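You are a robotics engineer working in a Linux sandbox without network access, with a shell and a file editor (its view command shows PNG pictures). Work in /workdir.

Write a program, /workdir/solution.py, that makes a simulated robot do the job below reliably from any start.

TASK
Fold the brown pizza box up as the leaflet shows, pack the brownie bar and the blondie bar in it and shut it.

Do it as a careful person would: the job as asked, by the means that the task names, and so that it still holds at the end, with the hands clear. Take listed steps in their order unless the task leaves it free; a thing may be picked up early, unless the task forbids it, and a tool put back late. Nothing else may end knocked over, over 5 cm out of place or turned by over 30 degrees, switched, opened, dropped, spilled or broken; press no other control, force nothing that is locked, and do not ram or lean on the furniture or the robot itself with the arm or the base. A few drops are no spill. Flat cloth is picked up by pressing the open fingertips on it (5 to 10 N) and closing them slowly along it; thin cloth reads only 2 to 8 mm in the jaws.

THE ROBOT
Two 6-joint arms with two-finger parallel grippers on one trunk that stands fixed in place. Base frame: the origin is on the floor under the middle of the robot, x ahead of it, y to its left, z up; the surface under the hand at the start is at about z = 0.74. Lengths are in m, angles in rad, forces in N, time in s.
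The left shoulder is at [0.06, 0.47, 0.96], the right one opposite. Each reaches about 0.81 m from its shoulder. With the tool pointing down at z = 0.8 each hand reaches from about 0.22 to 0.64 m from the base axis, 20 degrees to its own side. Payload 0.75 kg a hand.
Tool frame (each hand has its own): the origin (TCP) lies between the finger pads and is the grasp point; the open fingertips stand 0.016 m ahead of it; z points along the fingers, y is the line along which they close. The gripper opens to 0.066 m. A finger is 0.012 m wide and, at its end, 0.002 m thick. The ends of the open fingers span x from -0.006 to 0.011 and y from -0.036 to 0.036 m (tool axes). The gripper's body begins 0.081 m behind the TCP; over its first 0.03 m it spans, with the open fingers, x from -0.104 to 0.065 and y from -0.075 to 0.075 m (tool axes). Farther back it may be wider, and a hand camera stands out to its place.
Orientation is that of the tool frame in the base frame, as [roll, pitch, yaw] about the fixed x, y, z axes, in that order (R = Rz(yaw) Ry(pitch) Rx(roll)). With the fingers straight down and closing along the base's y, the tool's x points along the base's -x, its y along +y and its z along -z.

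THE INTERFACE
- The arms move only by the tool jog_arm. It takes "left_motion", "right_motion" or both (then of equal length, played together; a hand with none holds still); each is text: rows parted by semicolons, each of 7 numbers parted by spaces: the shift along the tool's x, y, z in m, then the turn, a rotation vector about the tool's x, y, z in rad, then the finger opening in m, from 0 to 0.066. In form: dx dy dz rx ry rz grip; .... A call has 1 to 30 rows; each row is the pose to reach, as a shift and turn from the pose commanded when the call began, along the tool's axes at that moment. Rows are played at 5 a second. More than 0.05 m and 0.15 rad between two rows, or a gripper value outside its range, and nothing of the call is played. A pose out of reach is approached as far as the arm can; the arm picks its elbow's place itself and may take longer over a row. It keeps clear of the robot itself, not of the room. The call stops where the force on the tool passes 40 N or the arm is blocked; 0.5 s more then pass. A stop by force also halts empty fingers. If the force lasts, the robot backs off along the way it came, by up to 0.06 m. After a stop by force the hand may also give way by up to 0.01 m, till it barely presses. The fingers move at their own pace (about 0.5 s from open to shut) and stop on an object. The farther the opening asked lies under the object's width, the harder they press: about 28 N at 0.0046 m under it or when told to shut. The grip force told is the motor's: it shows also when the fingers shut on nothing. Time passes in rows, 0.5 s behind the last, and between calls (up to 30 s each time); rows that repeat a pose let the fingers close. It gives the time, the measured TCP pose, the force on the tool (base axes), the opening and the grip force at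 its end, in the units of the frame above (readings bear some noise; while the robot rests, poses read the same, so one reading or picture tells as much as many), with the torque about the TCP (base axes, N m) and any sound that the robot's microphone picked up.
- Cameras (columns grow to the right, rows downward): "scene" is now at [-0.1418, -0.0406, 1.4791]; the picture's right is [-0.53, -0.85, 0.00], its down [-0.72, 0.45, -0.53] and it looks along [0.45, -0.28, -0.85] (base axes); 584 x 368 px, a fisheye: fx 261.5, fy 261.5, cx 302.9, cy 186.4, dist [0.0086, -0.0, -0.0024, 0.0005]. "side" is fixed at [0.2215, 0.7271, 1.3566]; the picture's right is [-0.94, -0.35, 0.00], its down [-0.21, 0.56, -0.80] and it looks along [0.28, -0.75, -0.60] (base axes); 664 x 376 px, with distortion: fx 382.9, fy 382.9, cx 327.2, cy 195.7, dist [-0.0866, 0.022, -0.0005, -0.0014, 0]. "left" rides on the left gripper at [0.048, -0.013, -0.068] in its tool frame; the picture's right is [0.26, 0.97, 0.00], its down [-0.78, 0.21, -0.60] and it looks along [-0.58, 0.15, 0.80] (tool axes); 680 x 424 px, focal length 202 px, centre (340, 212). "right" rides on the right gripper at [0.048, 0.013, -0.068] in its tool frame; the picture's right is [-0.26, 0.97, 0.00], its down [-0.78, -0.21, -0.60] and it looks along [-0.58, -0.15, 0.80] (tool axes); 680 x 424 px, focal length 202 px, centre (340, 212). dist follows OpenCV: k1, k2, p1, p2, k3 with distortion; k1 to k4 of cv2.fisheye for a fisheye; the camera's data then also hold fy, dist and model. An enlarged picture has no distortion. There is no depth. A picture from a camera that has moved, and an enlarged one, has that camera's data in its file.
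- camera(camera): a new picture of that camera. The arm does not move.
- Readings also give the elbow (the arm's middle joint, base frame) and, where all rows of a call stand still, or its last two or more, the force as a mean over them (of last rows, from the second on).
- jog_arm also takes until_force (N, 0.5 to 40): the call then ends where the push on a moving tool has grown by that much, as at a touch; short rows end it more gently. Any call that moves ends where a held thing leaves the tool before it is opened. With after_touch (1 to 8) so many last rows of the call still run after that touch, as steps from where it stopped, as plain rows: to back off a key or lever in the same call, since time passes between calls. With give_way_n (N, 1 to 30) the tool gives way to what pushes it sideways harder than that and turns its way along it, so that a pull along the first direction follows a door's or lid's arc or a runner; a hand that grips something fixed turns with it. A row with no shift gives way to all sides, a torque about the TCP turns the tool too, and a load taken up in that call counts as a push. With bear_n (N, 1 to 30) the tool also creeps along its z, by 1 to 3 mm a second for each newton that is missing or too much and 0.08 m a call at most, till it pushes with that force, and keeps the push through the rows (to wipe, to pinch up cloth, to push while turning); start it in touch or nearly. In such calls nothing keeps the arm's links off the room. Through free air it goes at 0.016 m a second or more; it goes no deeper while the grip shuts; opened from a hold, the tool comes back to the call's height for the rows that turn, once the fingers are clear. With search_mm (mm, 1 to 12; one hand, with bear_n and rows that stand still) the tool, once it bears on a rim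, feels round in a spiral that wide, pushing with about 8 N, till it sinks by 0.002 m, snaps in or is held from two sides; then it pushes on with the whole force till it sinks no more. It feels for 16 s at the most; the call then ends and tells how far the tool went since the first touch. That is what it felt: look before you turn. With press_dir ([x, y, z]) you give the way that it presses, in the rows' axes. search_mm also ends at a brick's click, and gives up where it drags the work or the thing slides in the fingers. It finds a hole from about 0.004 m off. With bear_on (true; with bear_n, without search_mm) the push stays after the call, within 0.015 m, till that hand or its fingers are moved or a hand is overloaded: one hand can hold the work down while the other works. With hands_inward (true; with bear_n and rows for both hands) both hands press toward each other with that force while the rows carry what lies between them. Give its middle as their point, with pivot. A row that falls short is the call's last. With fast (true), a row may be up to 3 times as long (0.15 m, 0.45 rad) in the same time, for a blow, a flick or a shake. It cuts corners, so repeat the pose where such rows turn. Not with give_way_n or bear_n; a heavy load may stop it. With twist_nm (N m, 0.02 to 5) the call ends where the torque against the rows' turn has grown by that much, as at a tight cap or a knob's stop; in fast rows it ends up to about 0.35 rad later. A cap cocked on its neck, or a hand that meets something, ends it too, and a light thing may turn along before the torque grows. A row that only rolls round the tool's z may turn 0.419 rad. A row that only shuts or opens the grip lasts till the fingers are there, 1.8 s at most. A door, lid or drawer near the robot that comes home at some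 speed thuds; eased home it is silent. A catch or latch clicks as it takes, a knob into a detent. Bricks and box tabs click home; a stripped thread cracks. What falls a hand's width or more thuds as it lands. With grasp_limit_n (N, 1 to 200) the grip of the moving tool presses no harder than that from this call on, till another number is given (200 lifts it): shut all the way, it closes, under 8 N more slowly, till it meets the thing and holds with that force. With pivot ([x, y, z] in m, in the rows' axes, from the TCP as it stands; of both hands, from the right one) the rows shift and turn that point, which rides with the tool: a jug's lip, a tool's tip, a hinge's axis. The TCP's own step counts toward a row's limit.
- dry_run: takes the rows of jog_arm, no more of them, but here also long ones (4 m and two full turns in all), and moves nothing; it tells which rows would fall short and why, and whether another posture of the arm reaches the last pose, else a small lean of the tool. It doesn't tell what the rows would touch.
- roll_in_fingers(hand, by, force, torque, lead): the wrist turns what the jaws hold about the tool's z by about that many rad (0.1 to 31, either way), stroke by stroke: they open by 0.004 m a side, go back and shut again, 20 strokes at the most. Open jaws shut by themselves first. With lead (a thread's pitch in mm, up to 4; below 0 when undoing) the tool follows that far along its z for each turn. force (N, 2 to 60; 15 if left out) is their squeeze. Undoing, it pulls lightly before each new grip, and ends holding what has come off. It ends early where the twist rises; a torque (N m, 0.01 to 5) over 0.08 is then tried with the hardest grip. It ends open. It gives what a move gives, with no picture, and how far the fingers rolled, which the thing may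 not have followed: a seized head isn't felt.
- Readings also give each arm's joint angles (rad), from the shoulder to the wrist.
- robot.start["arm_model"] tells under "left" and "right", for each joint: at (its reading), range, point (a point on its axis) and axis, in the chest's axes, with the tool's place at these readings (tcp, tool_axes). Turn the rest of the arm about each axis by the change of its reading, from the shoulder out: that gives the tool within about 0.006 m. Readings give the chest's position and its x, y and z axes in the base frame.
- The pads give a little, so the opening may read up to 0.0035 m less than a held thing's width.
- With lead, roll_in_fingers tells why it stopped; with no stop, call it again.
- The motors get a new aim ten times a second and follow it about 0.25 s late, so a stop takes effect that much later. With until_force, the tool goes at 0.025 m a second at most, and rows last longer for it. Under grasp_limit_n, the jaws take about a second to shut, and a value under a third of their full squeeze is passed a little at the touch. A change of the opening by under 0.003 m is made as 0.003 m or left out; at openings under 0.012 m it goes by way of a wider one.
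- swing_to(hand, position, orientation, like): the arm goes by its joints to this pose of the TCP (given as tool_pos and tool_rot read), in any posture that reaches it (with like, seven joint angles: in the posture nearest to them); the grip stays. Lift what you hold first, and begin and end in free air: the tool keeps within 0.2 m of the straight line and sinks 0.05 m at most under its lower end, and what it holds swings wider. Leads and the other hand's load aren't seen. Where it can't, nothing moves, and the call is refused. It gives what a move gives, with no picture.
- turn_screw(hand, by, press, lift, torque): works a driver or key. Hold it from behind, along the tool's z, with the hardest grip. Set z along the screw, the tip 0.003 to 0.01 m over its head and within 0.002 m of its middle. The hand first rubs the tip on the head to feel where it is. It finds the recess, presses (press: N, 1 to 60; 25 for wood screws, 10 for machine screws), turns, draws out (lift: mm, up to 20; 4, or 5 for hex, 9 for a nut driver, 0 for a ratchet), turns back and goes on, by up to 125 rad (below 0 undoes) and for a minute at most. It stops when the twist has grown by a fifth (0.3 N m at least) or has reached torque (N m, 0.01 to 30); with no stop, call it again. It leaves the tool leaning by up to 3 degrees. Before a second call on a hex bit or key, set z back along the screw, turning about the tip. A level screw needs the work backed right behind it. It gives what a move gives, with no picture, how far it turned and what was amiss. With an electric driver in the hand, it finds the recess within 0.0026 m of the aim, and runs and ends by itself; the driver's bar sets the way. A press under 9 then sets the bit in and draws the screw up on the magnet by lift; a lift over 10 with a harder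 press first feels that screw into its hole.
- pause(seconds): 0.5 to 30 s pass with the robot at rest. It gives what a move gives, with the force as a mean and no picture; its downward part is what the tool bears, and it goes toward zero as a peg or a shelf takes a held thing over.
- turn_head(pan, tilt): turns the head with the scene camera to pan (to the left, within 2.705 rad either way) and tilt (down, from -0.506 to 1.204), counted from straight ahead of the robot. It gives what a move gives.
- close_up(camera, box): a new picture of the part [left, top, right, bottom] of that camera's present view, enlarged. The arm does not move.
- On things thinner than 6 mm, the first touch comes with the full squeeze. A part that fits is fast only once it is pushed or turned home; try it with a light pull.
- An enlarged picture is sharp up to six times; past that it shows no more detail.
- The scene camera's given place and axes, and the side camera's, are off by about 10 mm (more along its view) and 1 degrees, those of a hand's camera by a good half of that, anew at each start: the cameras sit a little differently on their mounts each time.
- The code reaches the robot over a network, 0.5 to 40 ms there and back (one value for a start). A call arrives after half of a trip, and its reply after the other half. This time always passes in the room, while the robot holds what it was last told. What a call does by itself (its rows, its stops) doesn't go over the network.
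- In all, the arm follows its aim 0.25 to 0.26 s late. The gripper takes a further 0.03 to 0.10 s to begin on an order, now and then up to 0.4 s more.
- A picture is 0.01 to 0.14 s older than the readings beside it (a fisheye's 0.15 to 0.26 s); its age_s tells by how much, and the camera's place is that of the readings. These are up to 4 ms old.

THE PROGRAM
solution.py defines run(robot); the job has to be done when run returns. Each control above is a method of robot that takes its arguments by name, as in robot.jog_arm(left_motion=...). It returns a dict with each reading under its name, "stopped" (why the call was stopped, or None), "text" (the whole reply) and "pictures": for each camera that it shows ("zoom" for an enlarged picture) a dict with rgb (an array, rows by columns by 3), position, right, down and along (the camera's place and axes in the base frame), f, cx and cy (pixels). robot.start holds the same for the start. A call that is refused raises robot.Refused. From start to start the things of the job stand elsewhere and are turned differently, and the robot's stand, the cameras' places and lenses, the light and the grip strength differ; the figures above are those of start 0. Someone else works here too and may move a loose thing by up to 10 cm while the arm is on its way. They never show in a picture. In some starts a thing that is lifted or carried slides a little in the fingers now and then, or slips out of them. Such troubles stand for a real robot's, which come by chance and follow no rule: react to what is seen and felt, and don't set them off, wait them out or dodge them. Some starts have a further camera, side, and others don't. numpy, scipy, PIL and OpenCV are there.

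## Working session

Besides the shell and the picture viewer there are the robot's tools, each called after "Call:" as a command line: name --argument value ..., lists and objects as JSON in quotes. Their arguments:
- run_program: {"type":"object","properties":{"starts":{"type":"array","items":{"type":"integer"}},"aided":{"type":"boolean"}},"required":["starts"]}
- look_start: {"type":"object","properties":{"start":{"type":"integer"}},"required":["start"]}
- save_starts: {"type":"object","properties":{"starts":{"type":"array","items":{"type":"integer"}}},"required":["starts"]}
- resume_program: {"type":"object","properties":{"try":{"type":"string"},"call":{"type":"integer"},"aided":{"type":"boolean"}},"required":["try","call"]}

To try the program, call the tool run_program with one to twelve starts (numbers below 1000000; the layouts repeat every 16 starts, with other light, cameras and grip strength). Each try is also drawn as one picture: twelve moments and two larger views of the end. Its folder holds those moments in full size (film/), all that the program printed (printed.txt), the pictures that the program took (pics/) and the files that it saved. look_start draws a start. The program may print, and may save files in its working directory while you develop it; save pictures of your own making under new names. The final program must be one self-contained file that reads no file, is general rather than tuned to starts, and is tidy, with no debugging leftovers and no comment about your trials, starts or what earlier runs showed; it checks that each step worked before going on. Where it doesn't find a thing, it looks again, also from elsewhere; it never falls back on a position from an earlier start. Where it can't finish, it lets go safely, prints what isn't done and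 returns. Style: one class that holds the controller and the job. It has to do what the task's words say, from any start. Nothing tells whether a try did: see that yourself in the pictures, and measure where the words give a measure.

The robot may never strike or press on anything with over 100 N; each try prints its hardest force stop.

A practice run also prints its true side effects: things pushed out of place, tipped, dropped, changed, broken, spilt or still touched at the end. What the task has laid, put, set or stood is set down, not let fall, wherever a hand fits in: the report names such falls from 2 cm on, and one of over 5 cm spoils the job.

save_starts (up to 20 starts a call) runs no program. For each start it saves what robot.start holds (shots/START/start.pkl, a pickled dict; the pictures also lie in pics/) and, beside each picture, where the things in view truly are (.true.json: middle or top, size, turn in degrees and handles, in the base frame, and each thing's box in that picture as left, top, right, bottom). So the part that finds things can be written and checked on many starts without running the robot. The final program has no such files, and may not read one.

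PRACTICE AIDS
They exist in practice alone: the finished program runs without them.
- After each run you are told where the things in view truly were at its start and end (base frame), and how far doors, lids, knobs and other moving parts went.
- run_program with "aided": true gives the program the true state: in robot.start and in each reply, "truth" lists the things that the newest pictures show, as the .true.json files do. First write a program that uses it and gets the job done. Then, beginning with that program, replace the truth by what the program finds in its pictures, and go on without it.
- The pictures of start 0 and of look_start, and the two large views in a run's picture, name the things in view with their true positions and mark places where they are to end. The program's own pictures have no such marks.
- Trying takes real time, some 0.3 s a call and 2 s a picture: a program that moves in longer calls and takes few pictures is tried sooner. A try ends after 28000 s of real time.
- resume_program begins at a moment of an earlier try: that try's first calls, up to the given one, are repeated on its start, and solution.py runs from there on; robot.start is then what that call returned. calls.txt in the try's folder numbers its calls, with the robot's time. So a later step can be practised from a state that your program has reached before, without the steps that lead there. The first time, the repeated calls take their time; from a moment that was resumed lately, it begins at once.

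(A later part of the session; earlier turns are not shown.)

```bash
cd /workdir; sed -n 1,480p job.py
```

```text
"""Folds a flat pizza box, packs two bars into it and shuts it.

Lengths are in mm and fold angles in degrees. The box's frame has its origin under the middle of
the floor panel, u across the blank (away from the robot), v toward the lid and z up.
"""
from types import SimpleNamespace

import cv2
import numpy as np
from scipy.ndimage import gaussian_filter1d, map_coordinates
from scipy.optimize import least_squares
from scipy.spatial.transform import Rotation

U, V, Z = np.eye(3)
NONE = np.zeros(3)
TABLE = 740.0

# The arms: joint ranges, and how the soft joints sag, stick and yield.
JOINT_LOW = np.array([-3.05, -1.81, 0.33, -3.05, -1.83, -3.05])
JOINT_HIGH = np.array([3.05, 1.22, 3.1, 3.05, 2.2, 3.05])
JOINT_SAG = np.array([0, 17, 11, 0, 2, 0]) * 1e-3
JOINT_STICK = np.array([6, 14, 8, 5, 5, 6]) * 1e-3
JOINT_STIFFNESS = np.array([75.0, 250, 240, 70, 90, 30])
FLANGE = np.array([[0.0, 0, 1], [0, 1, 0], [-1, 0, 0]])
OPEN = 66.0
TIP = np.array([1.5, 0, 16])

# The blank: panel -> (parent, outline). The outline's first and last corners lie on its hinge.
CARD = 1.8
PANELS = {
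    'floor': (None, [(-91, -94.6), (91, -94.6), (91, 94.6), (-91, 94.6)]),
    'front': ('floor', [(-91, -94.6), (-91, -146.6), (91, -146.6), (91, -94.6)]),
    'top': ('front', [(-88.5, -146.6), (-88.5, -151.3), (88.5, -151.3), (88.5, -146.6)]),
    'inner': ('top', [(-88.5, -151.3), (-85.5, -202.3), (-67, -202.3), (-66, -204.5), (-33, -204.5),
                      (-32, -202.3), (32, -202.3), (33, -204.5), (66, -204.5), (67, -202.3),
                      (85.5, -202.3), (88.5, -151.3)]),
    'back': ('floor', [(91, 94.6), (91, 146.7), (-91, 146.7), (-91, 94.6)]),
    'lid': ('back', [(87.6, 146.7), (87.6, 329.3), (-87.6, 329.3), (-87.6, 146.7)]),
    'flap': ('lid', [(83.5, 329.3), (71.5, 374.3), (-71.5, 374.3), (-83.5, 329.3)]),
    'far side': ('floor', [(91, -92.1), (143, -92.1), (143, 92.1), (91, 92.1)]),
    'far front ear': ('far side', [(93, -92.1), (93, -152.5), (131.5, -152.5), (141.5, -133), (141.5, -92.1)]),
    'far back ear': ('far side', [(141.5, 92.1), (141.5, 130), (131.5, 149), (93, 149), (93, 92.1)]),
    'far wing': ('lid', [(87.6, 151.5), (96, 153), (106, 159.5), (114, 168), (122, 181), (132.5, 201),
                         (132.5, 307.3), (87.6, 325)]),
}
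PANELS.update({name.replace('far', 'near'): (parent.replace('far', 'near'), [(-u, v) for u, v in outline[::-1]])
               for name, (parent, outline) in PANELS.items() if 'far' in name})
SLOTS = [np.array([(31.5 * k, -89), (68.5 * k, -92.5)]) for k in (-1, 1)]
SIDES = {'near': -1, 'far': 1}


class Unfinished(Exception):
    """A step of the job could not be done."""


def sin(degrees):
    return np.sin(np.radians(degrees))


def cos(degrees):
    return np.cos(np.radians(degrees))


def unit(vector):
    return vector / np.linalg.norm(vector, axis=-1, keepdims=True)


def dot(first, second):
    return np.sum(first * second, -1)


def spin(vector):
    """The rotation matrix of a rotation vector."""
    return cv2.Rodrigues(np.asarray(vector, float))[0]


def turn(axis, degrees):
    return spin(axis * np.radians(degrees))


def spin_of(matrix):
    return Rotation.from_matrix(matrix).as_rotvec()


def tool_axes(fingers, closing):
    """The tool's axes with the fingers along one direction, closing as nearly as may be along another."""
    z = unit(np.asarray(fingers, float))
    y = unit(closing - z * (z @ closing))
    return np.column_stack([np.cross(y, z), y, z])


def forward(joints, sign):
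    """The TCP, the tool's axes and the TCP's Jacobian (m per rad) of the arm on that side."""
    point, axes, hinges = np.array([60, 470.0 * sign, 960]), np.eye(3), []
    links = ((-sign * Z, NONE), (V, (60, 0, 300)), (V, (300, 0, 0)), (-sign * U, NONE), (V, NONE),
             (-sign * U, (199.7, 0, 0)))
    for angle, (axis, link) in zip(joints - [0, 0, np.pi / 2, 0, 0, 0], links):
        hinges.append((axes @ axis, point))
        axes = axes @ spin(axis * angle)
        point = point + axes @ link
    directions, places = np.array(hinges).transpose(1, 0, 2)
    return point, axes @ FLANGE, np.cross(directions, point - places).T / 1000


def inverse(point, axes, sign, near):
    """The joint angles, nearest to the given ones, that put the tool there."""
    wrist = point - axes[:, 2] * 199.7 - [60, 470 * sign, 960]
    upper, kink = np.hypot(60, 300), np.arctan2(60, 300)
    reach = np.clip(np.linalg.norm(wrist), 50, upper + 299.99)
    waist = -sign * np.arctan2(wrist[1], wrist[0])
    shoulder = np.arccos(unit(wrist)[2]) - np.arccos((upper ** 2 + reach ** 2 - 9e4) / (2 * upper * reach)) - kink
    elbow = np.pi - np.arccos((upper ** 2 + 9e4 - reach ** 2) / (600 * upper)) + kink
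    rest = (spin(-sign * waist * Z) @ spin((shoulder + elbow - np.pi / 2) * V)).T @ axes @ FLANGE.T
    postures = [np.array([waist, shoulder, elbow, -sign * np.arctan2(k * rest[1, 0], -k * rest[2, 0]),
                          k * np.arccos(np.clip(rest[0, 0], -1, 1)), -sign * np.arctan2(k * rest[0, 1], k * rest[0, 2])])
                for k in (1, -1)]
    return min(postures, key=lambda joints: abs(joints - near).sum())


def project(view, points):
    """Pixel places of points given in the base frame; NaN behind the camera."""
    x, y, z = np.moveaxis((points - view.place) @ view.axes, -1, 0)
    z = np.where(z > 5, z, np.nan)
    x, y = x / z, y / z
    if view.fisheye is not None:
        radius = np.hypot(x, y) + 1e-9
        angle = np.arctan(radius)
        scale = angle * np.polyval([*view.fisheye[::-1], 1], angle ** 2) / radius
        x, y = x * scale, y * scale
    return np.stack([x, y], -1) * view.focal + view.centre


def sample(image, pixels):
    """A one-channel picture's values at pixel places; 0 outside it."""
    pixels = np.nan_to_num(pixels, nan=-9.0) - 0.5
    return map_coordinates(image, [pixels[..., 1], pixels[..., 0]], order=1)


def panel_poses(box, angles):
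    """The rotations and the shifts that carry the panels from the flat blank to the base frame."""
    poses = {'floor': (turn(Z, box[2]), np.array([box[0], box[1], TABLE]))}
    for name, (parent, outline) in PANELS.items():
        if parent:
            first, last = (np.array([*outline[k], CARD / 2]) for k in (0, -1))
            fold = turn(unit(first - last), angles.get(name, 0))
            axes, shift = poses[parent]
            poses[name] = axes @ fold, axes @ (first - fold @ first) + shift
    return [np.array(part) for part in zip(*poses.values())]


def blank_map():
    """The number of the panel at each place of the flat blank, at half a mm a cell; 0 beside it."""
    cells = np.zeros((1600, 800), np.uint8)
    for number, (_, outline) in enumerate(PANELS.values(), 1):
        cv2.fillPoly(cells, [np.int32((np.array(outline) + (200, 400)) * 32 - 8)], number, shift=4)
    return cells


def blank_edges():
    """Points along the blank's cuts and creases: panel number, place, direction and whether a crease."""
    rows = []
    for number, (name, (parent, outline)) in enumerate(PANELS.items()):
        hinges = [np.array([line[0], line[-1]]) for owner, line in PANELS.values() if owner == name] + SLOTS
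        corners = np.array(outline, float)
        for k, (first, last) in enumerate(zip(corners, np.roll(corners, -1, 0))):
            count = int(np.linalg.norm(last - first) / 5)
            for part in (np.arange(count) + 1) / (count + 1):
                place = first + (last - first) * part
                if not any((place > hinge.min(0) - 3).all() and (place < hinge.max(0) + 3).all() for hinge in hinges):
                    rows.append((number, *place, CARD / 2, *unit(last - first), 0, parent and k == len(corners) - 1))
    rows = np.array(rows, float)
    return SimpleNamespace(panel=rows[:, 0].astype(int), place=rows[:, 1:4], along=rows[:, 4:7], crease=rows[:, 7] > 0)


BLANK, EDGES = blank_map(), blank_edges()
PARENTS = np.array([list(PANELS).index(parent or name) for name, (parent, _) in PANELS.items()])


def blank_panel(places):
    """The panel's number (from 1) at places of the flat blank."""
    cells = np.clip(np.nan_to_num((places[..., :2] + (200, 400)) * 2), 0, (799, 1599)).astype(int)
    return BLANK[cells[..., 1], cells[..., 0]]


def first_panel(poses, eye, points):
    """Which panel the rays from the eye through points meet first (-1: none), and how far behind them."""
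    rays, lengths = unit(points - eye), np.linalg.norm(points - eye, axis=-1)
    panel, depth = np.full(len(points), -1), np.full(len(points), np.inf)
    for number, (axes, shift) in enumerate(zip(*poses)):
        start, ways = (eye - shift) @ axes, rays @ axes
        far = (CARD / 2 - start[2]) / np.where(abs(ways[:, 2]) > 1e-6, ways[:, 2], 1e-6)
        hit = (far > 0) & (far < depth) & (blank_panel(start + ways * far[:, None]) == number + 1)
        panel[hit], depth[hit] = number, far[hit]
    return panel, depth - lengths


def peaks(scores, offsets, floor):
    """For each row of scores, where its best lies and whether that is a clear inner peak."""
    best = scores.argmax(1)
    return offsets[best], (scores.max(1) > floor) & (best > 0) & (best < len(offsets) - 1)


def across(pixels, ahead, seen):
    """The distances of seen places from the lines through pixels and the pixels ahead of them."""
    way, gap = unit(ahead - pixels), seen - pixels
    return np.nan_to_num(gap[:, 0] * way[:, 1] - gap[:, 1] * way[:, 0])


class PizzaBoxPacker:
    """Drives both arms through the whole job."""

    def __init__(self, robot):
        self.robot = robot
        self.reading = robot.start
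        self.box = np.zeros(3)
        self.angles = {name: 0.0 for name in PANELS if name != 'floor'}
        self.left, self.right = self.arms = [self.new_arm('left', 1), self.new_arm('right', -1)]

    # ------------------------------------------------------------------ arms

    def new_arm(self, name, sign):
        arm = SimpleNamespace(name=name, sign=sign, offsets=np.zeros(6), mount=np.zeros(6), way=np.zeros(6),
                              force=NONE, grip=1000 * self.reading[name + '_grip_width'], rows=[])
        arm.aim = self.joints(arm)
        arm.sent = arm.aim - JOINT_SAG
        return arm

    def other(self, arm):
        return self.left if arm is self.right else self.right

    def call(self, control, **arguments):
        reply = getattr(self.robot, control)(**arguments)
        if 'left_tool_pos' in reply:
            self.reading = reply
        return reply

    def joints(self, arm):
        """The joint angles as read, refined by the finer reading of the tool's pose."""
        axes = Rotation.from_euler('xyz', self.reading[arm.name + '_tool_rot']).as_matrix()
        coarse = np.delete(self.reading[arm.name + '_joint angles'], 2)
        return inverse(1000 * np.array(self.reading[arm.name + '_tool_pos']), axes, arm.sign, coarse)

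    def box_frame(self, box=None):
        x, y, yaw = self.box if box is None else box
        return np.array([x, y, TABLE]), turn(Z, yaw)

    def pose(self, arm, tip=NONE, joints=None):
        """Where a point of the tool is, and the tool's axes, in the box's frame."""
        point, axes, _ = forward((self.joints(arm) if joints is None else joints) + arm.offsets, arm.sign)
        origin, frame = self.box_frame()
        return (point + axes @ tip - origin) @ frame, frame.T @ axes

    def solve(self, arm, point, axes, near=None):
        origin, frame = self.box_frame()
        near = arm.aim if near is None else near
        joints = inverse(origin + frame @ point, frame @ axes, arm.sign, near + arm.offsets) - arm.offsets
        if (joints < JOINT_LOW).any() or (joints > JOINT_HIGH).any():
            raise Unfinished(f'a pose is out of reach {arm.name} {point} {joints}')
        return joints

    def queue(self, arm, joints, grip, force):
        """Adds a row whose command makes up for the joints' sag and friction and adds a push."""
        arm.way = np.clip(arm.way + (joints - arm.aim) / 0.002, -1, 1)
        arm.aim, arm.grip, arm.force = joints, grip, force
        torque = forward(joints, arm.sign)[2].T @ self.box_frame()[1] @ force
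        arm.rows.append((joints - JOINT_SAG + JOINT_STICK * arm.way + torque / JOINT_STIFFNESS, grip))

    def line(self, arm, point=None, axes=None, tip=TIP, grip=None, force=NONE, step=20.0, rows=1):
        """Queues a straight move of a point of the tool; what is left out stays as it is."""
        start, start_axes = self.pose(arm, tip, arm.aim)
        start_grip, start_force = arm.grip, arm.force
        shift = NONE if point is None else point - start
        twist = NONE if axes is None else spin_of(start_axes.T @ axes)
        widen = 0 if grip is None else grip - start_grip
        rows = int(np.ceil(max(rows, np.linalg.norm(shift) / step, np.linalg.norm(twist) / 0.12,
                               np.linalg.norm(force - start_force) / 4)))
        for part in np.arange(1, rows + 1) / rows:
            now = start_axes @ spin(twist * part)
            self.queue(arm, self.solve(arm, start + shift * part - now @ tip, now), start_grip + widen * part,
                       start_force + (force - start_force) * part)

    def swing(self, arm, point, axes, tip=TIP, grip=None):
        """Queues a move by the joints through free air."""
        start = arm.aim
        goal = self.solve(arm, point - axes @ tip, axes, near=np.array([0, 0, 0, 0, 1.5, 0]))
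        places = [forward(start + (goal - start) * part, arm.sign) for part in np.linspace(0, 1, 6)]
        effort = max(max(np.linalg.norm(b[0] - a[0]) / 28, np.linalg.norm(spin_of(a[1].T @ b[1])) / 0.115)
                     for a, b in zip(places, places[1:]))
        rows = int(5 * effort) + 1
        for part in np.arange(1, rows + 1) / rows:
            self.queue(arm, start + (goal - start) * part, arm.grip if grip is None else grip, NONE)

    def play(self, **options):
        """Plays the queued rows of both arms together; returns whether they ran to their end."""
        while any(arm.rows for arm in self.arms):
            moving = [arm for arm in self.arms if arm.rows]
            count = min(30, max(len(arm.rows) for arm in moving))
            motions = {}
            for arm in moving:
                rows, arm.rows = (arm.rows + arm.rows[-1:] * count)[:count], arm.rows[count:]
                start, start_axes, _ = forward(arm.sent, arm.sign)
                texts = []
                for arm.sent, grip in rows:
                    point, axes, _ = forward(arm.sent, arm.sign)
                    row = (*(point - start) @ start_axes / 1000, *spin_of(start_axes.T @ axes),
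                           np.clip(grip, 0, OPEN) / 1000)
                    texts.append(' '.join(f'{value:.6f}' for value in row))
                motions[arm.name + '_motion'] = '; '.join(texts)
            if self.call('jog_arm', **motions, **options)['stopped']:
                for arm in self.arms:
                    arm.aim, arm.rows, arm.force, arm.way = self.joints(arm), [], NONE, np.zeros(6)
                    arm.sent = arm.aim - JOINT_SAG
                return False
        return True

    def settle(self, *arms, tries=2):
        """Plays the rows, which end in free air, and corrects what the arms fell short by."""
        goals = [arm.aim for arm in arms]
        pending = list(zip(arms, goals))
        for _ in range(tries):
            for arm, goal in pending:
                self.queue(arm, goal, arm.grip, NONE)
            self.play()
            for arm, _ in pending:
                reached = self.joints(arm)
                arm.sent, arm.aim = arm.sent + reached - arm.aim, reached
            pending = [(arm, goal) for arm, goal in pending
                       if np.linalg.norm(self.pose(arm, TIP)[0] - self.pose(arm, TIP, goal)[0]) > 1.5]
            if not pending:
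                break

    def facing(self, arm, fingers, closing):
        """Tool axes with the jaws along that line and the camera on the shoulder's side."""
        axes = tool_axes(fingers, closing)
        return axes if axes[:, 0] @ self.homeward(arm) > 0 else axes @ turn(Z, 180)

    def homeward(self, arm):
        """The level direction from the box to an arm's shoulder, in the box's frame."""
        origin, frame = self.box_frame()
        return unit((np.array([60, 470 * arm.sign, TABLE]) - origin) @ frame)

    def rise(self, arm, height):
        point = self.pose(arm, TIP, arm.aim)[0]
        if point[2] < height:
            self.line(arm, point + Z * (height - point[2]))

    def skyline(self, first, last):
        """How high the box stands near the way between two points."""
        axes, shifts = (part[EDGES.panel] for part in panel_poses(NONE, self.angles))
        points = np.einsum('nij,nj->ni', axes, EDGES.place) + shifts
        gaps = np.linalg.norm(points[:, None, :2] - np.linspace(first, last, 12)[:, :2], axis=2).min(1)
        return np.max(points[gaps < 70, 2], initial=TABLE) - TABLE

    def travel(self, arm, point, axes, tip=TIP, grip=None, height=90):
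        """Queues a move up, over the box and down to a pose."""
        if height >= 90:
            height = max(height, self.skyline(self.pose(arm, TIP, arm.aim)[0], point) + 35)
        self.rise(arm, height)
        self.swing(arm, point + Z * max(0, height - point[2]), axes, tip, grip)
        self.line(arm, point, axes, tip)

    def park(self, arm):
        origin, frame = self.box_frame()
        point = (np.array([320, 330 * arm.sign, TABLE + 260]) - origin) @ frame
        self.travel(arm, point, frame.T @ tool_axes(-Z, V), grip=arm.grip, height=130)

    # ---------------------------------------------------------------- seeing

    def camera_pose(self, arm, joints, offsets, mount):
        """A hand camera's place and its axes (right, down, along) in the base frame."""
        point, axes, _ = forward(joints + offsets, arm.sign)
        place, camera = self.camera_mount(arm, mount)
        return point + axes @ place, axes @ camera

    def camera_mount(self, arm, mount):
        axes = tool_axes((-0.5767, 0.153 * arm.sign, 0.8025), np.array([0.2562 * arm.sign, 0.9666, 0]))
        return (np.array([47.5, -12.6 * arm.sign, -68]) + mount[:3],
                spin(mount[3:]) @ np.column_stack([axes[:, 1], -axes[:, 0], axes[:, 2]]))

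    def view(self, picture):
        return SimpleNamespace(
            rgb=picture['rgb'].astype(np.float32), place=1000 * np.array(picture['position']),
            axes=np.column_stack([picture['right'], picture['down'], picture['along']]),
            focal=np.array([picture['f'], picture.get('fy', picture['f'])]),
            centre=np.array([picture['cx'], picture['cy']]),
            fisheye=picture['dist'] if picture.get('model') == 'fisheye' else None)

    def hand_view(self, arm):
        view = self.view(self.call('camera', camera=arm.name)['pictures'][arm.name])
        view.joints = self.joints(arm)
        view.place, view.axes = self.camera_pose(arm, view.joints, arm.offsets, arm.mount)
        return view

    def match_edges(self, view, box, angles, reach):
        """Finds the box's visible edges in a view, each within so many steps of where it should be.

        A step is a pixel, or 0.9 mm if that is more. An edge shows as a change of colour against the
        table, as a dark groove where it is a flat crease, as a light line where it is cut and faces up,
        and otherwise as a change of shade.
        """
        poses = axes, shifts = panel_poses(box, angles)
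        own = axes[EDGES.panel]
        points = np.einsum('nij,nj->ni', own, EDGES.place) + shifts[EDGES.panel]
        along, normal = np.einsum('nij,nj->ni', own, EDGES.along), own[:, :, 2]
        outward, rays = np.cross(along, normal), unit(points - view.place)
        pixel = np.linalg.norm(points - view.place, axis=1) / view.focal[0]
        step = np.maximum(pixel, 0.9)[:, None]
        sideways = unit(np.cross(rays, along))
        sideways *= np.sign(dot(sideways, outward) + 1e-9)[:, None]
        (inner, inner_gap), (outer, outer_gap) = (first_panel(poses, view.place, points + k * sideways * (2.5 * step + 1))
                                                  for k in (-1, 1))
        faces = axes[:, :, 2] * np.sign(dot(view.place - shifts, axes[:, :, 2]))[:, None]
        level = (outer >= 0) & (dot(faces[outer], faces[EDGES.panel]) > cos(10)) & (abs(outer_gap) < 12)
        joined = EDGES.crease & (outer == PARENTS[EDGES.panel])
        topmost = ~EDGES.crease & (outward[:, 2] > 0.6) & (dot(outward, rays) < -0.6) & (outer_gap > -2)
        topmost &= (inner == EDGES.panel) | (inner_gap > 0) & ((inner >= 0) | (outer < 0))
        usable = topmost | (inner == EDGES.panel) & (joined | (outer_gap > -2) & ~level)
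        usable &= np.linalg.norm(np.cross(rays, along), axis=1) > 0.3
        topmost &= outer >= 0
        skin = CARD / 2 * np.where(joined[:, None], unit(faces[EDGES.panel] + faces[outer] + 1e-9),
                                   normal * (np.sign(dot(sideways, normal)) * ~topmost)[:, None])

        offsets = np.arange(-reach - 4, reach + 4.1, 0.5)
        lines = (points + skin)[:, None] + (sideways * step)[:, None] * offsets[:, None]
        pixels = project(view, lines[:, :, None] + along[:, None, None] * np.linspace(-2, 2, 5)[:, None])
        red, blue = (sample(view.rgb[..., k], pixels) + 4 for k in (0, 2))
        hand = (red < 40) | (red < 135) & (red < 1.15 * blue)
        lit = gaussian_filter1d(1.0 * hand.any(2), 2, axis=1) < 0.02
        light, brown = np.log(red).mean(2), np.log(red / blue).mean(2)

        def slope(profile, width):
            return gaussian_filter1d(profile, width, axis=1, order=1, mode='nearest')

        scores = np.select([kind[:, None] for kind in (outer < 0, topmost, level)],
                           [-16 * slope(brown, 2), -50 * slope(slope(light, 1.5), 1.5), 250 * slope(slope(light, 3), 3)],
                           30 * abs(slope(light, 2))) * lit
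        usable &= lit[:, len(offsets) // 2]
        found, clear = peaks(scores[:, 8:-8] * np.exp(-0.5 * (offsets[8:-8] / reach) ** 2), offsets[8:-8], 0.3)
        clear &= usable
        return SimpleNamespace(
            panel=EDGES.panel[clear], along=EDGES.along[clear], scale=(pixel / step[:, 0])[clear],
            expected=np.bincount(EDGES.panel[usable], minlength=len(PANELS)),
            place=(EDGES.place + np.einsum('nji,nj->ni', own, skin))[clear],
            seen=project(view, points + skin + sideways * step * found[:, None])[clear])

    def fit(self, view, box, angles, spreads, reaches):
        """Fits the box to a view. Spreads tell how far the box, the camera and the named folds may be off."""
        folds = [name for name in spreads if name in PANELS]
        spread = np.array([*spreads['box'], *np.repeat(spreads['camera'], 3), *(spreads[name] for name in folds)])

        def state(change):
            change = change * spread
            moved = SimpleNamespace(**{**vars(view), 'place': view.place + change[3:6],
                                       'axes': spin(np.radians(change[6:9])) @ view.axes})
            return moved, box + change[:3], {**angles, **{
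                name: angles[name] + more for name, more in zip(folds, change[9:])}}

        def misses(change):
            moved, *shape = state(change)
            axes, shifts = (part[edges.panel] for part in panel_poses(*shape))
            pixels, ahead = (project(moved, np.einsum('nij,nj->ni', axes, places) + shifts)
                             for places in (edges.place, edges.place + edges.along))
            return across(pixels, ahead, edges.seen) * edges.scale

        change = np.zeros(len(spread))
        for reach in reaches:
            edges = self.match_edges(*state(change), reach)
            for scale in (reach / 2, reach / 4):
                miss = misses(change)
                weight = 0.5 / (scale * np.sqrt(1 + (miss / scale) ** 2))
                slopes = np.array([(misses(change + step) - miss) * 100 * weight for step in np.eye(len(spread)) / 100])
                doubt = np.linalg.inv(slopes @ slopes.T + np.eye(len(spread)))
                change = change - doubt @ (slopes @ (miss * weight) + change)
        moved, found_box, found_angles = state(change)
        good = np.bincount(edges.panel[abs(misses(change)) < 1.2], minlength=len(PANELS))
        return SimpleNamespace(view=moved, box=found_box, angles=found_angles, good=good, expected=edges.expected,
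                               score=good.sum() - 0.25 * edges.expected.sum(),
                               sure=good.sum() > max(50, 0.5 * edges.expected.sum()),
                               doubt=dict(zip(['x', 'y', 'yaw', *range(6), *folds], np.sqrt(np.diag(doubt)) * spread)))
```

```bash
cd /workdir; sed -n 480,962p job.py
```

```text
    def top_view(self, view, height=0):
        """The table as seen from above, at 4 mm a cell; rows run along y and columns along x."""
        x, y = np.meshgrid(np.arange(0, 1000, 4.0), np.arange(-700, 800, 4.0))
        pixels = project(view, np.dstack([x, y, np.full_like(x, TABLE + height)]))
        return np.dstack([sample(view.rgb[..., k], pixels) for k in range(3)])

    def table_colours(self, top):
        """How light and how brown and red each cell is, against the bare table."""
        bright = top[top[..., 2] > np.percentile(top[100:280, 50:170, 2], 60)]
        red, green, blue = np.moveaxis((top + 3) / np.median(bright, 0), -1, 0)
        return red, np.log(red / blue), np.log(red / green)

    def find_blank(self, view):
        """The place and turn at which the flat blank best covers what is brown in a view."""
        light, brown, _ = self.table_colours(self.top_view(view))
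        evidence = np.float32(np.clip((brown - 0.25) * 6, -1, 1) * (light > 0.4))
        grid = np.dstack(np.meshgrid(*[np.arange(-400, 401, 4.0)] * 2))
        padded = cv2.copyMakeBorder(evidence, *[100] * 4, cv2.BORDER_CONSTANT)
        found = []
        for yaw in range(-90, 91, 2):
            shape = np.float32(blank_panel(grid @ turn(Z, yaw)[:2, :2]) > 0)
            _, score, _, (column, row) = cv2.minMaxLoc(cv2.matchTemplate(padded, shape, cv2.TM_CCORR))
            found.append((score / shape.sum(), 4.0 * column, 4.0 * row - 700, yaw))
        score, *box = max(found)
        return np.array(box) if score > 0.3 else None

    def finger_outline(self):
        """Points on the open fingertips' outline in the tool's frame, their directions and their side."""
        rows = []
        for side in (-1, 1):
            near, far = np.array([6.17, OPEN / 2, 16]), np.array([-3.26, OPEN / 2, 16])
            outer, back = np.array([0.206, 0.435, -1]), np.array([-0.377, 0.11, -1])
            for first, last, count in ((near + 2.9 * V + 28 * outer, near + 2.9 * V + 1.5 * outer, 14),
                                       (near - 1.4 * U, far + 1.4 * U, 8), (far + 1.5 * back, far + 40 * back, 14)):
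                rows += [(*place * (1, side, 1), *unit(last - first) * (1, side, 1), side)
                         for place in np.linspace(first, last, count)]
        rows = np.array(rows)
        return rows[:, :3], rows[:, 3:6], rows[:, 6:]

    def find_fingers(self, arm, views):
        """Finds the fingertips in a hand's pictures; returns their miss as a function of the camera's mount."""
        places, along, side = self.finger_outline()
        bright = np.minimum(np.max([view.rgb[..., 0] for view in views], 0), 160)

        def outline(mount, shifts=NONE):
            place, axes = self.camera_mount(arm, mount)
            view = SimpleNamespace(**{**vars(views[0]), 'place': place, 'axes': axes})
            pixels, ahead = project(view, places - shifts), project(view, places + along - shifts)
            return pixels, ahead, unit(ahead - pixels)[..., ::-1] * (-1, 1) * side

        shifts = np.stack(np.meshgrid(*[np.arange(-18, 19, 1.5)] * 3), -1).reshape(-1, 1, 3)
        pixels, _, normals = outline(np.zeros(6), shifts)
        contrast = sample(bright, pixels + 3 * normals) - sample(bright, pixels - 3 * normals)
        mount = np.append(shifts[contrast.sum(1).argmax(), 0], NONE)
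        for reach in (5, 3, 2):
            pixels, _, normals = outline(mount)
            offsets = np.arange(-reach - 3, reach + 3.1, 0.25)
            profile = sample(bright, pixels[:, None] + normals[:, None] * offsets[:, None])
            found, clear = peaks(gaussian_filter1d(profile, 3, axis=1, order=1)[:, 12:-12], offsets[12:-12], 3)
            seen = pixels + normals * found[:, None]

            def misses(mount):
                return across(*outline(mount)[:2], seen)[clear]

            mount = least_squares(lambda mount: np.append(misses(mount), mount[3:] * 50), mount, loss='soft_l1',
                                  f_scale=0.4, x_scale='jac').x
        if np.sum(abs(misses(mount)) < 1) < 40:
            raise Unfinished(f'the {arm.name} camera does not show its fingertips')
        arm.mount = mount
        return misses

    def calibrate(self, sights, fingers):
        """Finds the joints' offsets, the cameras' mounts and the box's place from views of the flat blank."""
        def misses(values):
            origin, frame = self.box_frame(values[24:])
            rows = []
            for arm, (offsets, mount) in zip(self.arms, values[:24].reshape(2, 2, 6)):
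                rows += [offsets / 0.035, mount / np.repeat((5, 0.01), 3), fingers[arm.name](mount)]
                for joints, seen_place, seen_axes in sights[arm.name]:
                    place, axes = self.camera_pose(arm, joints, offsets, mount)
                    rows += [(place + 100 * axes[:, 2] - origin - frame @ (seen_place + 100 * seen_axes[:, 2])) / 0.7,
                             spin_of(axes.T @ frame @ seen_axes) / 0.003]
            return np.concatenate(rows)

        start = np.concatenate([part for arm in self.arms for part in (arm.offsets, arm.mount)] + [self.box])
        result = least_squares(misses, start, loss='soft_l1', f_scale=1.5, x_scale='jac', max_nfev=12)
        for arm, (offsets, mount) in zip(self.arms, result.x[:24].reshape(2, 2, 6)):
            arm.offsets, arm.mount = offsets, mount
        self.box = result.x[24:]
        return result

    def scene_view(self):
        return self.view(self.call('camera', camera='scene')['pictures']['scene'])

    def survey(self):
        for arm in self.arms:
            arm.grip = OPEN
            self.park(arm)
        self.settle(*self.arms, tries=1)
        self.call('turn_head', pan=0.05, tilt=0.95)
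        self.call('pause', seconds=0.5)
        self.box = self.find_blank(self.scene_view())

    def sight_blank(self):
        sights, fingers = {}, {}
        for arm in self.arms:
            sights[arm.name], views = [], []
            origin, frame = self.box_frame()
            home = self.homeward(arm)
            centre = (np.array([390, 20, TABLE]) - origin) @ frame
            for back, aside, height, lean, roll in ((40, 0, 190, 0, 0), (90, 50, 130, 15, 40), (30, -60, 120, 15, -40),
                                                    (120, -30, 110, 30, -20), (0, 40, 100, 25, 10), (130, 0, 120, -5, 0)):
                axes = self.facing(arm, -Z * cos(lean) - home * sin(lean), np.cross(Z, home)) @ turn(Z, roll)
                self.swing(arm, centre + back * home + aside * np.cross(Z, home) + height * Z, axes, grip=OPEN)
                self.settle(arm, tries=1)
                views.append(self.hand_view(arm))
            self.park(arm)
            self.play()
            fingers[arm.name] = self.find_fingers(arm, views)
            for view in views:
                view.place, view.axes = self.camera_pose(arm, view.joints, arm.offsets, arm.mount)
                fit = self.fit(view, self.box, self.angles, {'box': (0, 0, 0), 'camera': (25, 4)}, (40, 30, 20, 12, 6, 3, 2))
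                self.note(f'{fit.good.sum()} of {fit.expected.sum()}')
                if fit.sure:
                    sights[arm.name].append((view.joints, (fit.view.place - origin) @ frame, frame.T @ fit.view.axes))
        return sights, fingers

    def interpret(self, view, ranges, slack):
        """The best fit of the box to a view, with the named folds anywhere in their ranges."""
        spreads = {'box': (slack, slack, slack / 3), 'camera': (2, 0.4),
                   **{name: 3 for name, angle in self.angles.items() if angle}, **{name: 10 for name in ranges}}
        best = self.fit(view, self.box, self.angles, spreads, (3 * slack, 1.5 * slack, 4, 2))
        for name, (low, high) in ranges.items():
            fits = [self.fit(view, best.box, {**best.angles, name: angle}, spreads, (8, 4, 2))
                    for angle in np.linspace(low, high, 2 + int(high - low) // 14)]
            best = max(best, *fits, key=lambda fit: fit.score)
        return best

    def locate(self, arm, ranges=None, slack=5):
        view = self.hand_view(arm)
        fit = self.interpret(view, ranges or {}, slack)
        self.note_fit(view, fit, ranges, slack)
        if fit.sure:
            moved = fit.view.place - view.place + 100 * (fit.view.axes - view.axes)[:, 2]
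            self.box, self.angles = fit.box - (*moved[:2], 0), fit.angles
        return fit

    def look(self, arm, ranges=None, slack=5, height=130):
        home = self.homeward(arm)
        self.travel(arm, 50 * home + height * Z, self.facing(arm, -Z - 0.15 * home, np.cross(Z, home)), grip=OPEN)
        self.settle(arm, tries=1)
        return self.locate(arm, ranges, slack)

    def drag(self, goal):
        for arm, v in zip(self.arms, (130, -130)):
            self.hold(arm, 0, v, (0, 0.1 * arm.sign), force=6)
        start, holds = self.box, [self.pose(arm, TIP, arm.aim) for arm in self.arms]
        steps = int(max(np.linalg.norm(goal[:2] - start[:2]) / 6, abs(goal[2] - start[2]) / 1.5)) + 1
        for part in np.arange(1, steps + 1) / steps:
            self.box = start + (goal - start) * part
            for arm, (point, axes) in zip(self.arms, holds):
                way = unit(point - self.pose(arm, TIP, arm.aim)[0])
                self.queue(arm, self.solve(arm, point - axes @ TIP, axes), 0, 2.5 * way - 6 * Z)
        for arm in self.arms:
            self.let_go(arm)
        self.park(self.right)
        self.look(self.left, slack=12)

    # --------------------------------------------------------------- folding

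    def hold(self, arm, u, v, lean, force=25, closing=U):
        """Presses the floor of the box on the table with shut fingers."""
        axes = self.facing(arm, -np.array([*lean, 1]), closing)
        self.travel(arm, np.array([u, v, 15.0]), axes, grip=0, height=15 if arm.force.any() else 90)
        self.settle(arm, tries=1)
        self.line(arm, np.array([u, v, 4.0]), step=6)
        self.line(arm, force=-force * Z)
        self.play()

    def let_go(self, arm, height=90):
        self.line(arm, rows=2)
        self.rise(arm, height)

    def hook(self, arm, inward, lean):
        """Tool axes and fingertip corner for catching an edge with the inside of the outer finger."""
        along = np.cross(Z, inward)
        along = along * np.sign(along @ self.homeward(arm))
        skew = unit(inward - 0.25 * along)
        fingers = unit(-Z * cos(lean) - np.cross(np.cross(skew, along), skew) * sin(lean) + 0.11 * skew)
        axes = self.facing(arm, fingers, unit(skew + 0.11 * Z))
        return axes, np.array([6.2 if axes[2, 0] < 0 else -3.3, -np.sign(axes[:, 1] @ inward) * OPEN / 2, 16])

    def catch(self, arm, edge, inward, corner, push):
        """Slides a fingertip over the table against a flat panel's edge and presses on it, so that friction
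        can lift the panel. Returns where the fingertip then is."""
        holder = self.other(arm)
        self.line(arm, edge - 8 * inward + 8 * Z, tip=corner, step=12)
        self.line(arm, edge - 8 * inward - 4 * Z, tip=corner, step=4)
        self.play()
        arm.aim = self.joints(arm)
        level = self.pose(arm, corner)[0][2] * Z
        self.note(f'level {level[2]:.1f}')
        self.line(arm, edge + 3 * inward + level, tip=corner, force=4 * inward - 2 * Z, step=2.5)
        self.play()
        self.note('caught', arm, corner, edge)
        arm.aim = self.joints(arm)
        self.line(arm, force=push * inward - 2 * Z, rows=4)
        self.line(holder, force=holder.force[2] * Z - 0.5 * push * inward, rows=4)
        return self.pose(arm, corner)[0]

    def pry(self, arm, ranges, edge, inward, radius, lean):
        """Gets a flat panel off the table. Friction carries it up and leaves it ajar; a second, lighter
        stroke then has its edge on the face of the finger."""
        axes, corner = self.hook(arm, inward, lean)
        holder, pressing = self.other(arm), self.other(arm).force
        for attempt in range(7):
            spot, push = edge + np.cross(Z, inward) * 5 * (attempt % 3), 14.0 + min(attempt, 3)
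            outside = spot - 8 * inward
            self.travel(arm, outside + 55 * Z, axes, corner, OPEN, height=55 if attempt else 90)
            self.settle(arm, tries=1)
            self.locate(arm, ranges)
            if sum(self.angles[name] for name in ranges) > 15:
                return
            start = self.catch(arm, spot, inward, corner, push)
            for rise in (1, 2, 3.5, 5.5, 8, 11, 14, 17, 20, 23):
                angle = np.degrees(np.arcsin(rise / radius))
                goal = start + radius * (1 - cos(angle)) * inward + rise * Z
                self.line(arm, goal, tip=corner, force=push * (cos(angle) * inward - sin(angle) * Z) + min(3, rise / 8) * Z)
            self.play()
            self.note('lift', arm, corner, goal)
            self.line(holder, force=pressing - 2 * inward, rows=3)
            self.line(arm, goal + 2 * Z, tip=corner, rows=3)
            self.line(arm, outside + goal[2] * Z, tip=corner)
            self.line(arm, outside, tip=corner, step=8)
            self.line(arm, edge + 2 * inward, tip=corner, step=5)
            for angle in np.arange(8, 69, 6):
                goal = edge + (radius * (1 - cos(angle)) + 2) * inward + max(0, radius * sin(angle) - 9) * Z
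                self.line(arm, goal, tip=corner, force=np.interp(angle, (25, 70), (7, 2)) * inward, step=6)
            self.play()
            self.note('scoop', arm, corner, goal)
            self.line(holder, force=pressing)
            self.line(arm, outside + goal[2] * Z, tip=corner)
        raise Unfinished('a panel would not come off the table')

    def pry_side(self, which, arm):
        sign = SIDES[which]
        v = 25 + 25 * sign
        self.hold(self.other(arm), -70 * sign, v, (-0.05 - 0.27 * sign, 0.08 - 0.55 * sign), force=30)
        self.pry(arm, {which + ' side': (0, 45)}, np.array([143.0 * sign, v, 0]), -sign * U, 52, 23 + 9 * sign)

    def crease_side(self, which, arm, peak=141):
        """Bends a side wall far over and holds it there, so that it springs back to about upright."""
        sign, name = SIDES[which], which + ' side'
        inward, hinge = -sign * U, np.array([91.0 * sign, 62 * arm.sign, CARD / 2])
        axes, corner = self.hook(arm, inward, 23 + 9 * sign)

        def wall(angle, radius=38):
            return hinge + radius * (sin(angle) * Z - cos(angle) * inward) - sin(angle) * inward - cos(angle) * Z

        self.hover(arm, wall(15, 62) + 50 * Z, axes, corner, OPEN)
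        self.line(arm, wall(15, 60), axes, corner)
        for angle in np.linspace(30, 125, 12):
            self.line(arm, wall(angle), tip=corner)
        self.settle(arm, tries=1)
        self.note('125', arm, corner, wall(125))
        self.line(arm, wall(peak), tip=corner, rows=3)
        self.settle(arm, tries=3)
        self.call('pause', seconds=4)
        self.note('peak', arm, corner, wall(peak))
        self.line(arm, wall(105), tip=corner)
        self.line(arm, wall(60, 42), tip=corner)
        self.rise(arm, 90)
        self.settle(arm, tries=1)
        self.locate(arm, {name: (65, 100), which + ' front ear': (-30, 0), which + ' back ear': (-30, 0)})

    def raise_sides(self):
        self.pry_side('near', self.right)
        self.stand_by(self.left)
        self.pry_side('far', self.left)
        self.hold(self.right, -20, -70, (-0.12, -0.4))
        self.crease_side('far', self.left)
        self.stand_by(self.right)
        self.hold(self.left, 45, 70, (-0.05, 0.55))
        self.crease_side('near', self.right)

    def stand_by(self, arm):
        """Takes a hand up and back toward its shoulder, out of the other's way."""
        home = self.homeward(arm)
        self.travel(arm, np.array([20, 200 * arm.sign, 140.0]), self.facing(arm, -Z - 0.15 * home, U), grip=arm.grip)
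        self.play()

    def on_panel(self, name, spot, angles=None):
        """Where a spot of the flat blank now is in the box's frame, and how its panel is turned."""
        axes, shift = (part[list(PANELS).index(name)] for part in panel_poses(NONE, {**self.angles, **(angles or {})}))
        return axes @ (*spot, CARD / 2) + shift - TABLE * Z, axes

    def hover(self, arm, point, axes, tip=TIP, grip=None, ranges=None):
        """Goes to a place near the work and finds the box anew from there."""
        self.travel(arm, point, axes, tip, grip)
        self.settle(arm, tries=1)
        return self.locate(arm, ranges)

    def pinch_fold(self, arm, name, spot, fingers, camera, peak):
        """Pinches a panel at a spot and bends it over its hinge, so that it springs back to 0.6 of that."""
        def grasp(angle, back=0):
            point, axes = self.on_panel(name, spot, {name: angle})
            return point - back * (axes @ jaws)[:, 2], axes @ jaws

        jaws = tool_axes(fingers, np.cross(fingers, camera))
        self.hover(arm, *grasp(self.angles[name], 55), grip=36)
        start = self.angles[name]
        self.line(arm, *grasp(start), step=12)
        self.line(arm, grip=0)
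        self.line(arm, rows=3)
        for angle in np.linspace(start, peak, int(peak - start) // 6 + 1):
            self.line(arm, *grasp(angle))
        self.play()
        self.call('pause', seconds=4)
        self.note('peak', arm, TIP, grasp(peak)[0])
        for angle in np.linspace(peak, 0.6 * peak, 10):
            self.line(arm, *grasp(angle))
        self.line(arm, grip=OPEN / 2)
        self.line(arm, rows=2)
        self.line(arm, *grasp(0.6 * peak, 60), grip=OPEN)
        self.settle(arm, tries=1)
        self.locate(arm, {name: (0.4 * peak, 0.7 * peak)})

    def fold_ear(self, which, end, peak):
        arm, sign = self.right if end == 'front' else self.left, SIDES[which]
        self.pinch_fold(arm, f'{which} {end} ear', (119 * sign, 127 * arm.sign), -sign * U, sign * arm.sign * V, peak)

    def raise_front(self):
        arm = self.right
        self.hold(self.left, 15, 70, (-0.05, 0.55))
        self.pry(arm, {'inner': (0, 40), 'front': (0, 25), 'top': (0, 20)}, np.array([15, -202.3, 0]), V, 54, 8)
        self.save('pried')
        axes = self.facing(arm, -Z + 0.55 * V, V)
        corner = TIP - V * np.sign(axes[1, 1]) * OPEN / 2
        self.line(arm, np.array([0, -215.0, 50]), axes, corner)
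        self.line(arm, np.array([0, -212.0, 5]), tip=corner, step=10)
        self.line(arm, np.array([0, -178.0, 7]), tip=corner, step=8)
        for angle in range(12, 91, 6):
            self.line(arm, np.array([0, -95.5 - 72 * cos(angle), 72 * sin(angle)]), tip=corner, force=V * angle / 70)
            if angle % 30 == 0:
                self.play()
                self.note(f'front {angle}', arm, corner)
        self.settle(arm, tries=1)
        self.call('pause', seconds=3)
        self.note('front up', arm, corner)
        self.line(arm, np.array([0, -135.0, 65]), tip=corner)
        self.line(arm, np.array([0, -185.0, 65]), tip=corner)
        self.rise(arm, 125)
        self.settle(arm, tries=1)
        self.locate(arm, {'front': (35, 65), 'inner': (0, 40), 'top': (0, 20)})

    def roll_inner_wall(self):
        """One finger pushes the inner wall up and over while the other comes down behind the front wall."""
        arm, crease = self.right, np.array([55, -92.3, 55])

        def place(angle):
            press = cos(angle) * V - sin(angle) * Z
            finger = crease + 38 * (sin(angle) * V + cos(angle) * Z) - press * np.interp(angle, (0, 90, 180), (8, 2, 3))
            tilt = np.interp(angle, (60, 120), (15, 0))
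            grip = np.clip((finger[1] + np.interp(angle, (0, 30, 130, 170), (96, 106, 106, 99))) / cos(tilt), 0, OPEN)
            return dict(point=finger - (V * cos(tilt) + Z * sin(tilt)) * grip / 2, grip=grip,
                        axes=self.facing(arm, sin(tilt) * V - cos(tilt) * Z, V),
                        force=press * np.interp(angle, (100, 130), (1, 0)))

        self.swing(arm, np.array([55, -185.0, 135]), place(0)['axes'], grip=0)
        self.line(arm, np.array([55, -185.0, 60]))
        self.settle(arm, tries=1)
        for angle in range(45, 90, 9):
            self.line(arm, np.array([55, -103 - 88 * cos(angle), 88 * sin(angle)]), force=V)
        for angle in range(0, 171, 10):
            self.line(arm, **place(angle), rows=2)
        self.play()
        self.line(arm, np.array([55, -92.5, 18]), grip=0, rows=4)
        self.line(arm, rows=4)
        self.play()
        self.note('pinch', arm)

    def press_tabs(self):
        """Presses on top of the lightly pinched double wall until its tabs sit in their slots."""
        arm, spot = self.left, np.array([-65, -88, 57.0])
        self.let_go(arm)
        self.line(self.right, rows=4)
        self.play(grasp_limit_n=3)
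        self.travel(arm, spot + 18 * Z, self.facing(arm, np.array([0.3, -0.4, -1]), U), grip=0, height=110)
        self.settle(arm)
        self.line(arm, spot, step=5)
        self.line(arm, force=-30 * Z)
        self.line(arm, rows=3)
        self.play()
        self.note('pressed', arm)
        self.line(self.right, grip=OPEN, rows=3)
        self.play(grasp_limit_n=200)
        self.let_go(arm)
        self.rise(self.right, 90)
        self.play()

    def fold_back_ears(self):
        self.stand_by(self.left)
        for which, sign in SIDES.items():
            self.clamp(-68 * sign)
            self.fold_ear(which, 'back', 150)
            self.stand_by(self.left)
            self.unclamp()

    def clamp(self, u):
        """Holds the box down by its front wall with the right hand."""
        arm = self.right
        self.travel(arm, np.array([u, -92.3, 33]), self.facing(arm, -Z, V), grip=40)
        self.settle(arm)
        self.line(arm, grip=0, rows=4)
        self.line(arm, force=-15 * Z)
        self.play()

    def unclamp(self):
        self.line(self.right, rows=2)
        self.line(self.right, grip=40, rows=4)
        self.rise(self.right, 90)

    def pry_lid(self):
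        """Lifts the flat lid by friction on the flap's edge, so far that it stays ajar."""
        arm, edge = self.left, np.array([0, 374.3, 0])
        axes, corner = self.hook(arm, -V, 8)
        for attempt in range(7):
            self.hover(arm, edge + 40 * V + 130 * Z, axes, corner, OPEN, {'lid': (0, 35), 'back': (0, 20), 'flap': (0, 45)})
            if self.on_panel('flap', edge[:2])[0][2] > 15:
                return
            self.hover(arm, edge + 8 * V + 45 * Z, axes, corner)
            start = self.catch(arm, edge + 5 * (attempt % 3) * U, -V, corner, 13)
            for angle in (0.3, 0.6, 1, 1.5, 2.2, 3, 4, 5, *range(7, 30, 2), *range(30, 52, 3)):
                along = cos(angle) * V + sin(angle) * Z
                self.line(arm, start + 227.6 * (along - V), tip=corner, force=-np.interp(angle, (30, 50), (13, 6)) * along)
            self.play()
            self.note('up', arm, corner, start + 227.6 * (along - V))
            self.line(self.right, force=self.right.force[2] * Z)
            self.line(arm, rows=10)
            for angle, radius in ((42, 235), (33, 255), (28, 285)):
                self.line(arm, (0, 146.7, 0) + radius * (cos(angle) * V + sin(angle) * Z), tip=corner)
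        raise Unfinished('the lid would not come off the table')

    def raise_back(self):
        """Takes the lid by its flap and pulls the back wall upright with it."""
        arm, ajar = self.left, self.angles['back'] + self.angles['lid']

        def grasp(back, away=0):
            lid, flap = (np.interp(back, (0, 40, 90), angles) for angles in ((ajar, 8, 10), (50 - ajar, 15, -20)))
            point, axes = self.on_panel('flap', (0, 350), {'back': back, 'lid': lid, 'flap': flap})
            return point + away * axes[:, 1], self.facing(arm, -axes[:, 1], axes[:, 2])

        axes = grasp(0)[1]
        lower = TIP - V * np.sign(axes[2, 1]) * 20
        outside, under = (np.maximum(self.on_panel('flap', (0, v))[0] + shift, (-np.inf, 0, 2))
                          for v, shift in ((374, 14 * (V - Z)), (355, -9 * Z)))
        self.travel(arm, outside + 6 * Z, axes, lower, grip=40, height=outside[2] + 60)
        self.settle(arm, tries=1)
        self.line(arm, outside, tip=lower, step=4)
        self.line(arm, under, tip=lower, step=6)
        self.line(arm, *grasp(0), grip=0, rows=6)
        self.line(arm, rows=3)
        self.play()
        self.note('pinched', arm)
        for back in range(0, 91, 5):
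            self.line(arm, *grasp(back), force=np.interp(back, (20, 70), (0, 6)) * (cos(back) * V + sin(back) * Z))
            if back % 30 == 0:
                self.play()
                self.note(f'back {back}', arm, TIP, grasp(back)[0])
        self.call('pause', seconds=4)
        self.note('held', arm)
        for back in range(85, 49, -5):
            self.line(arm, *grasp(back))
        self.line(arm, grip=40, rows=3)
        self.line(arm, *grasp(50, 70), grip=OPEN)
        self.settle(arm, tries=1)
        self.angles.update(back=50, lid=0, flap=0)
        self.locate(arm, {'back': (0, 65), 'lid': (-10, 15), 'flap': (-10, 30)})

    def fold_wing(self, which, peak):
        sign = SIDES[which]
        self.pinch_fold(self.left, which + ' wing', (118 * sign, 295), -V - 0.18 * sign * U, -U, peak)
```

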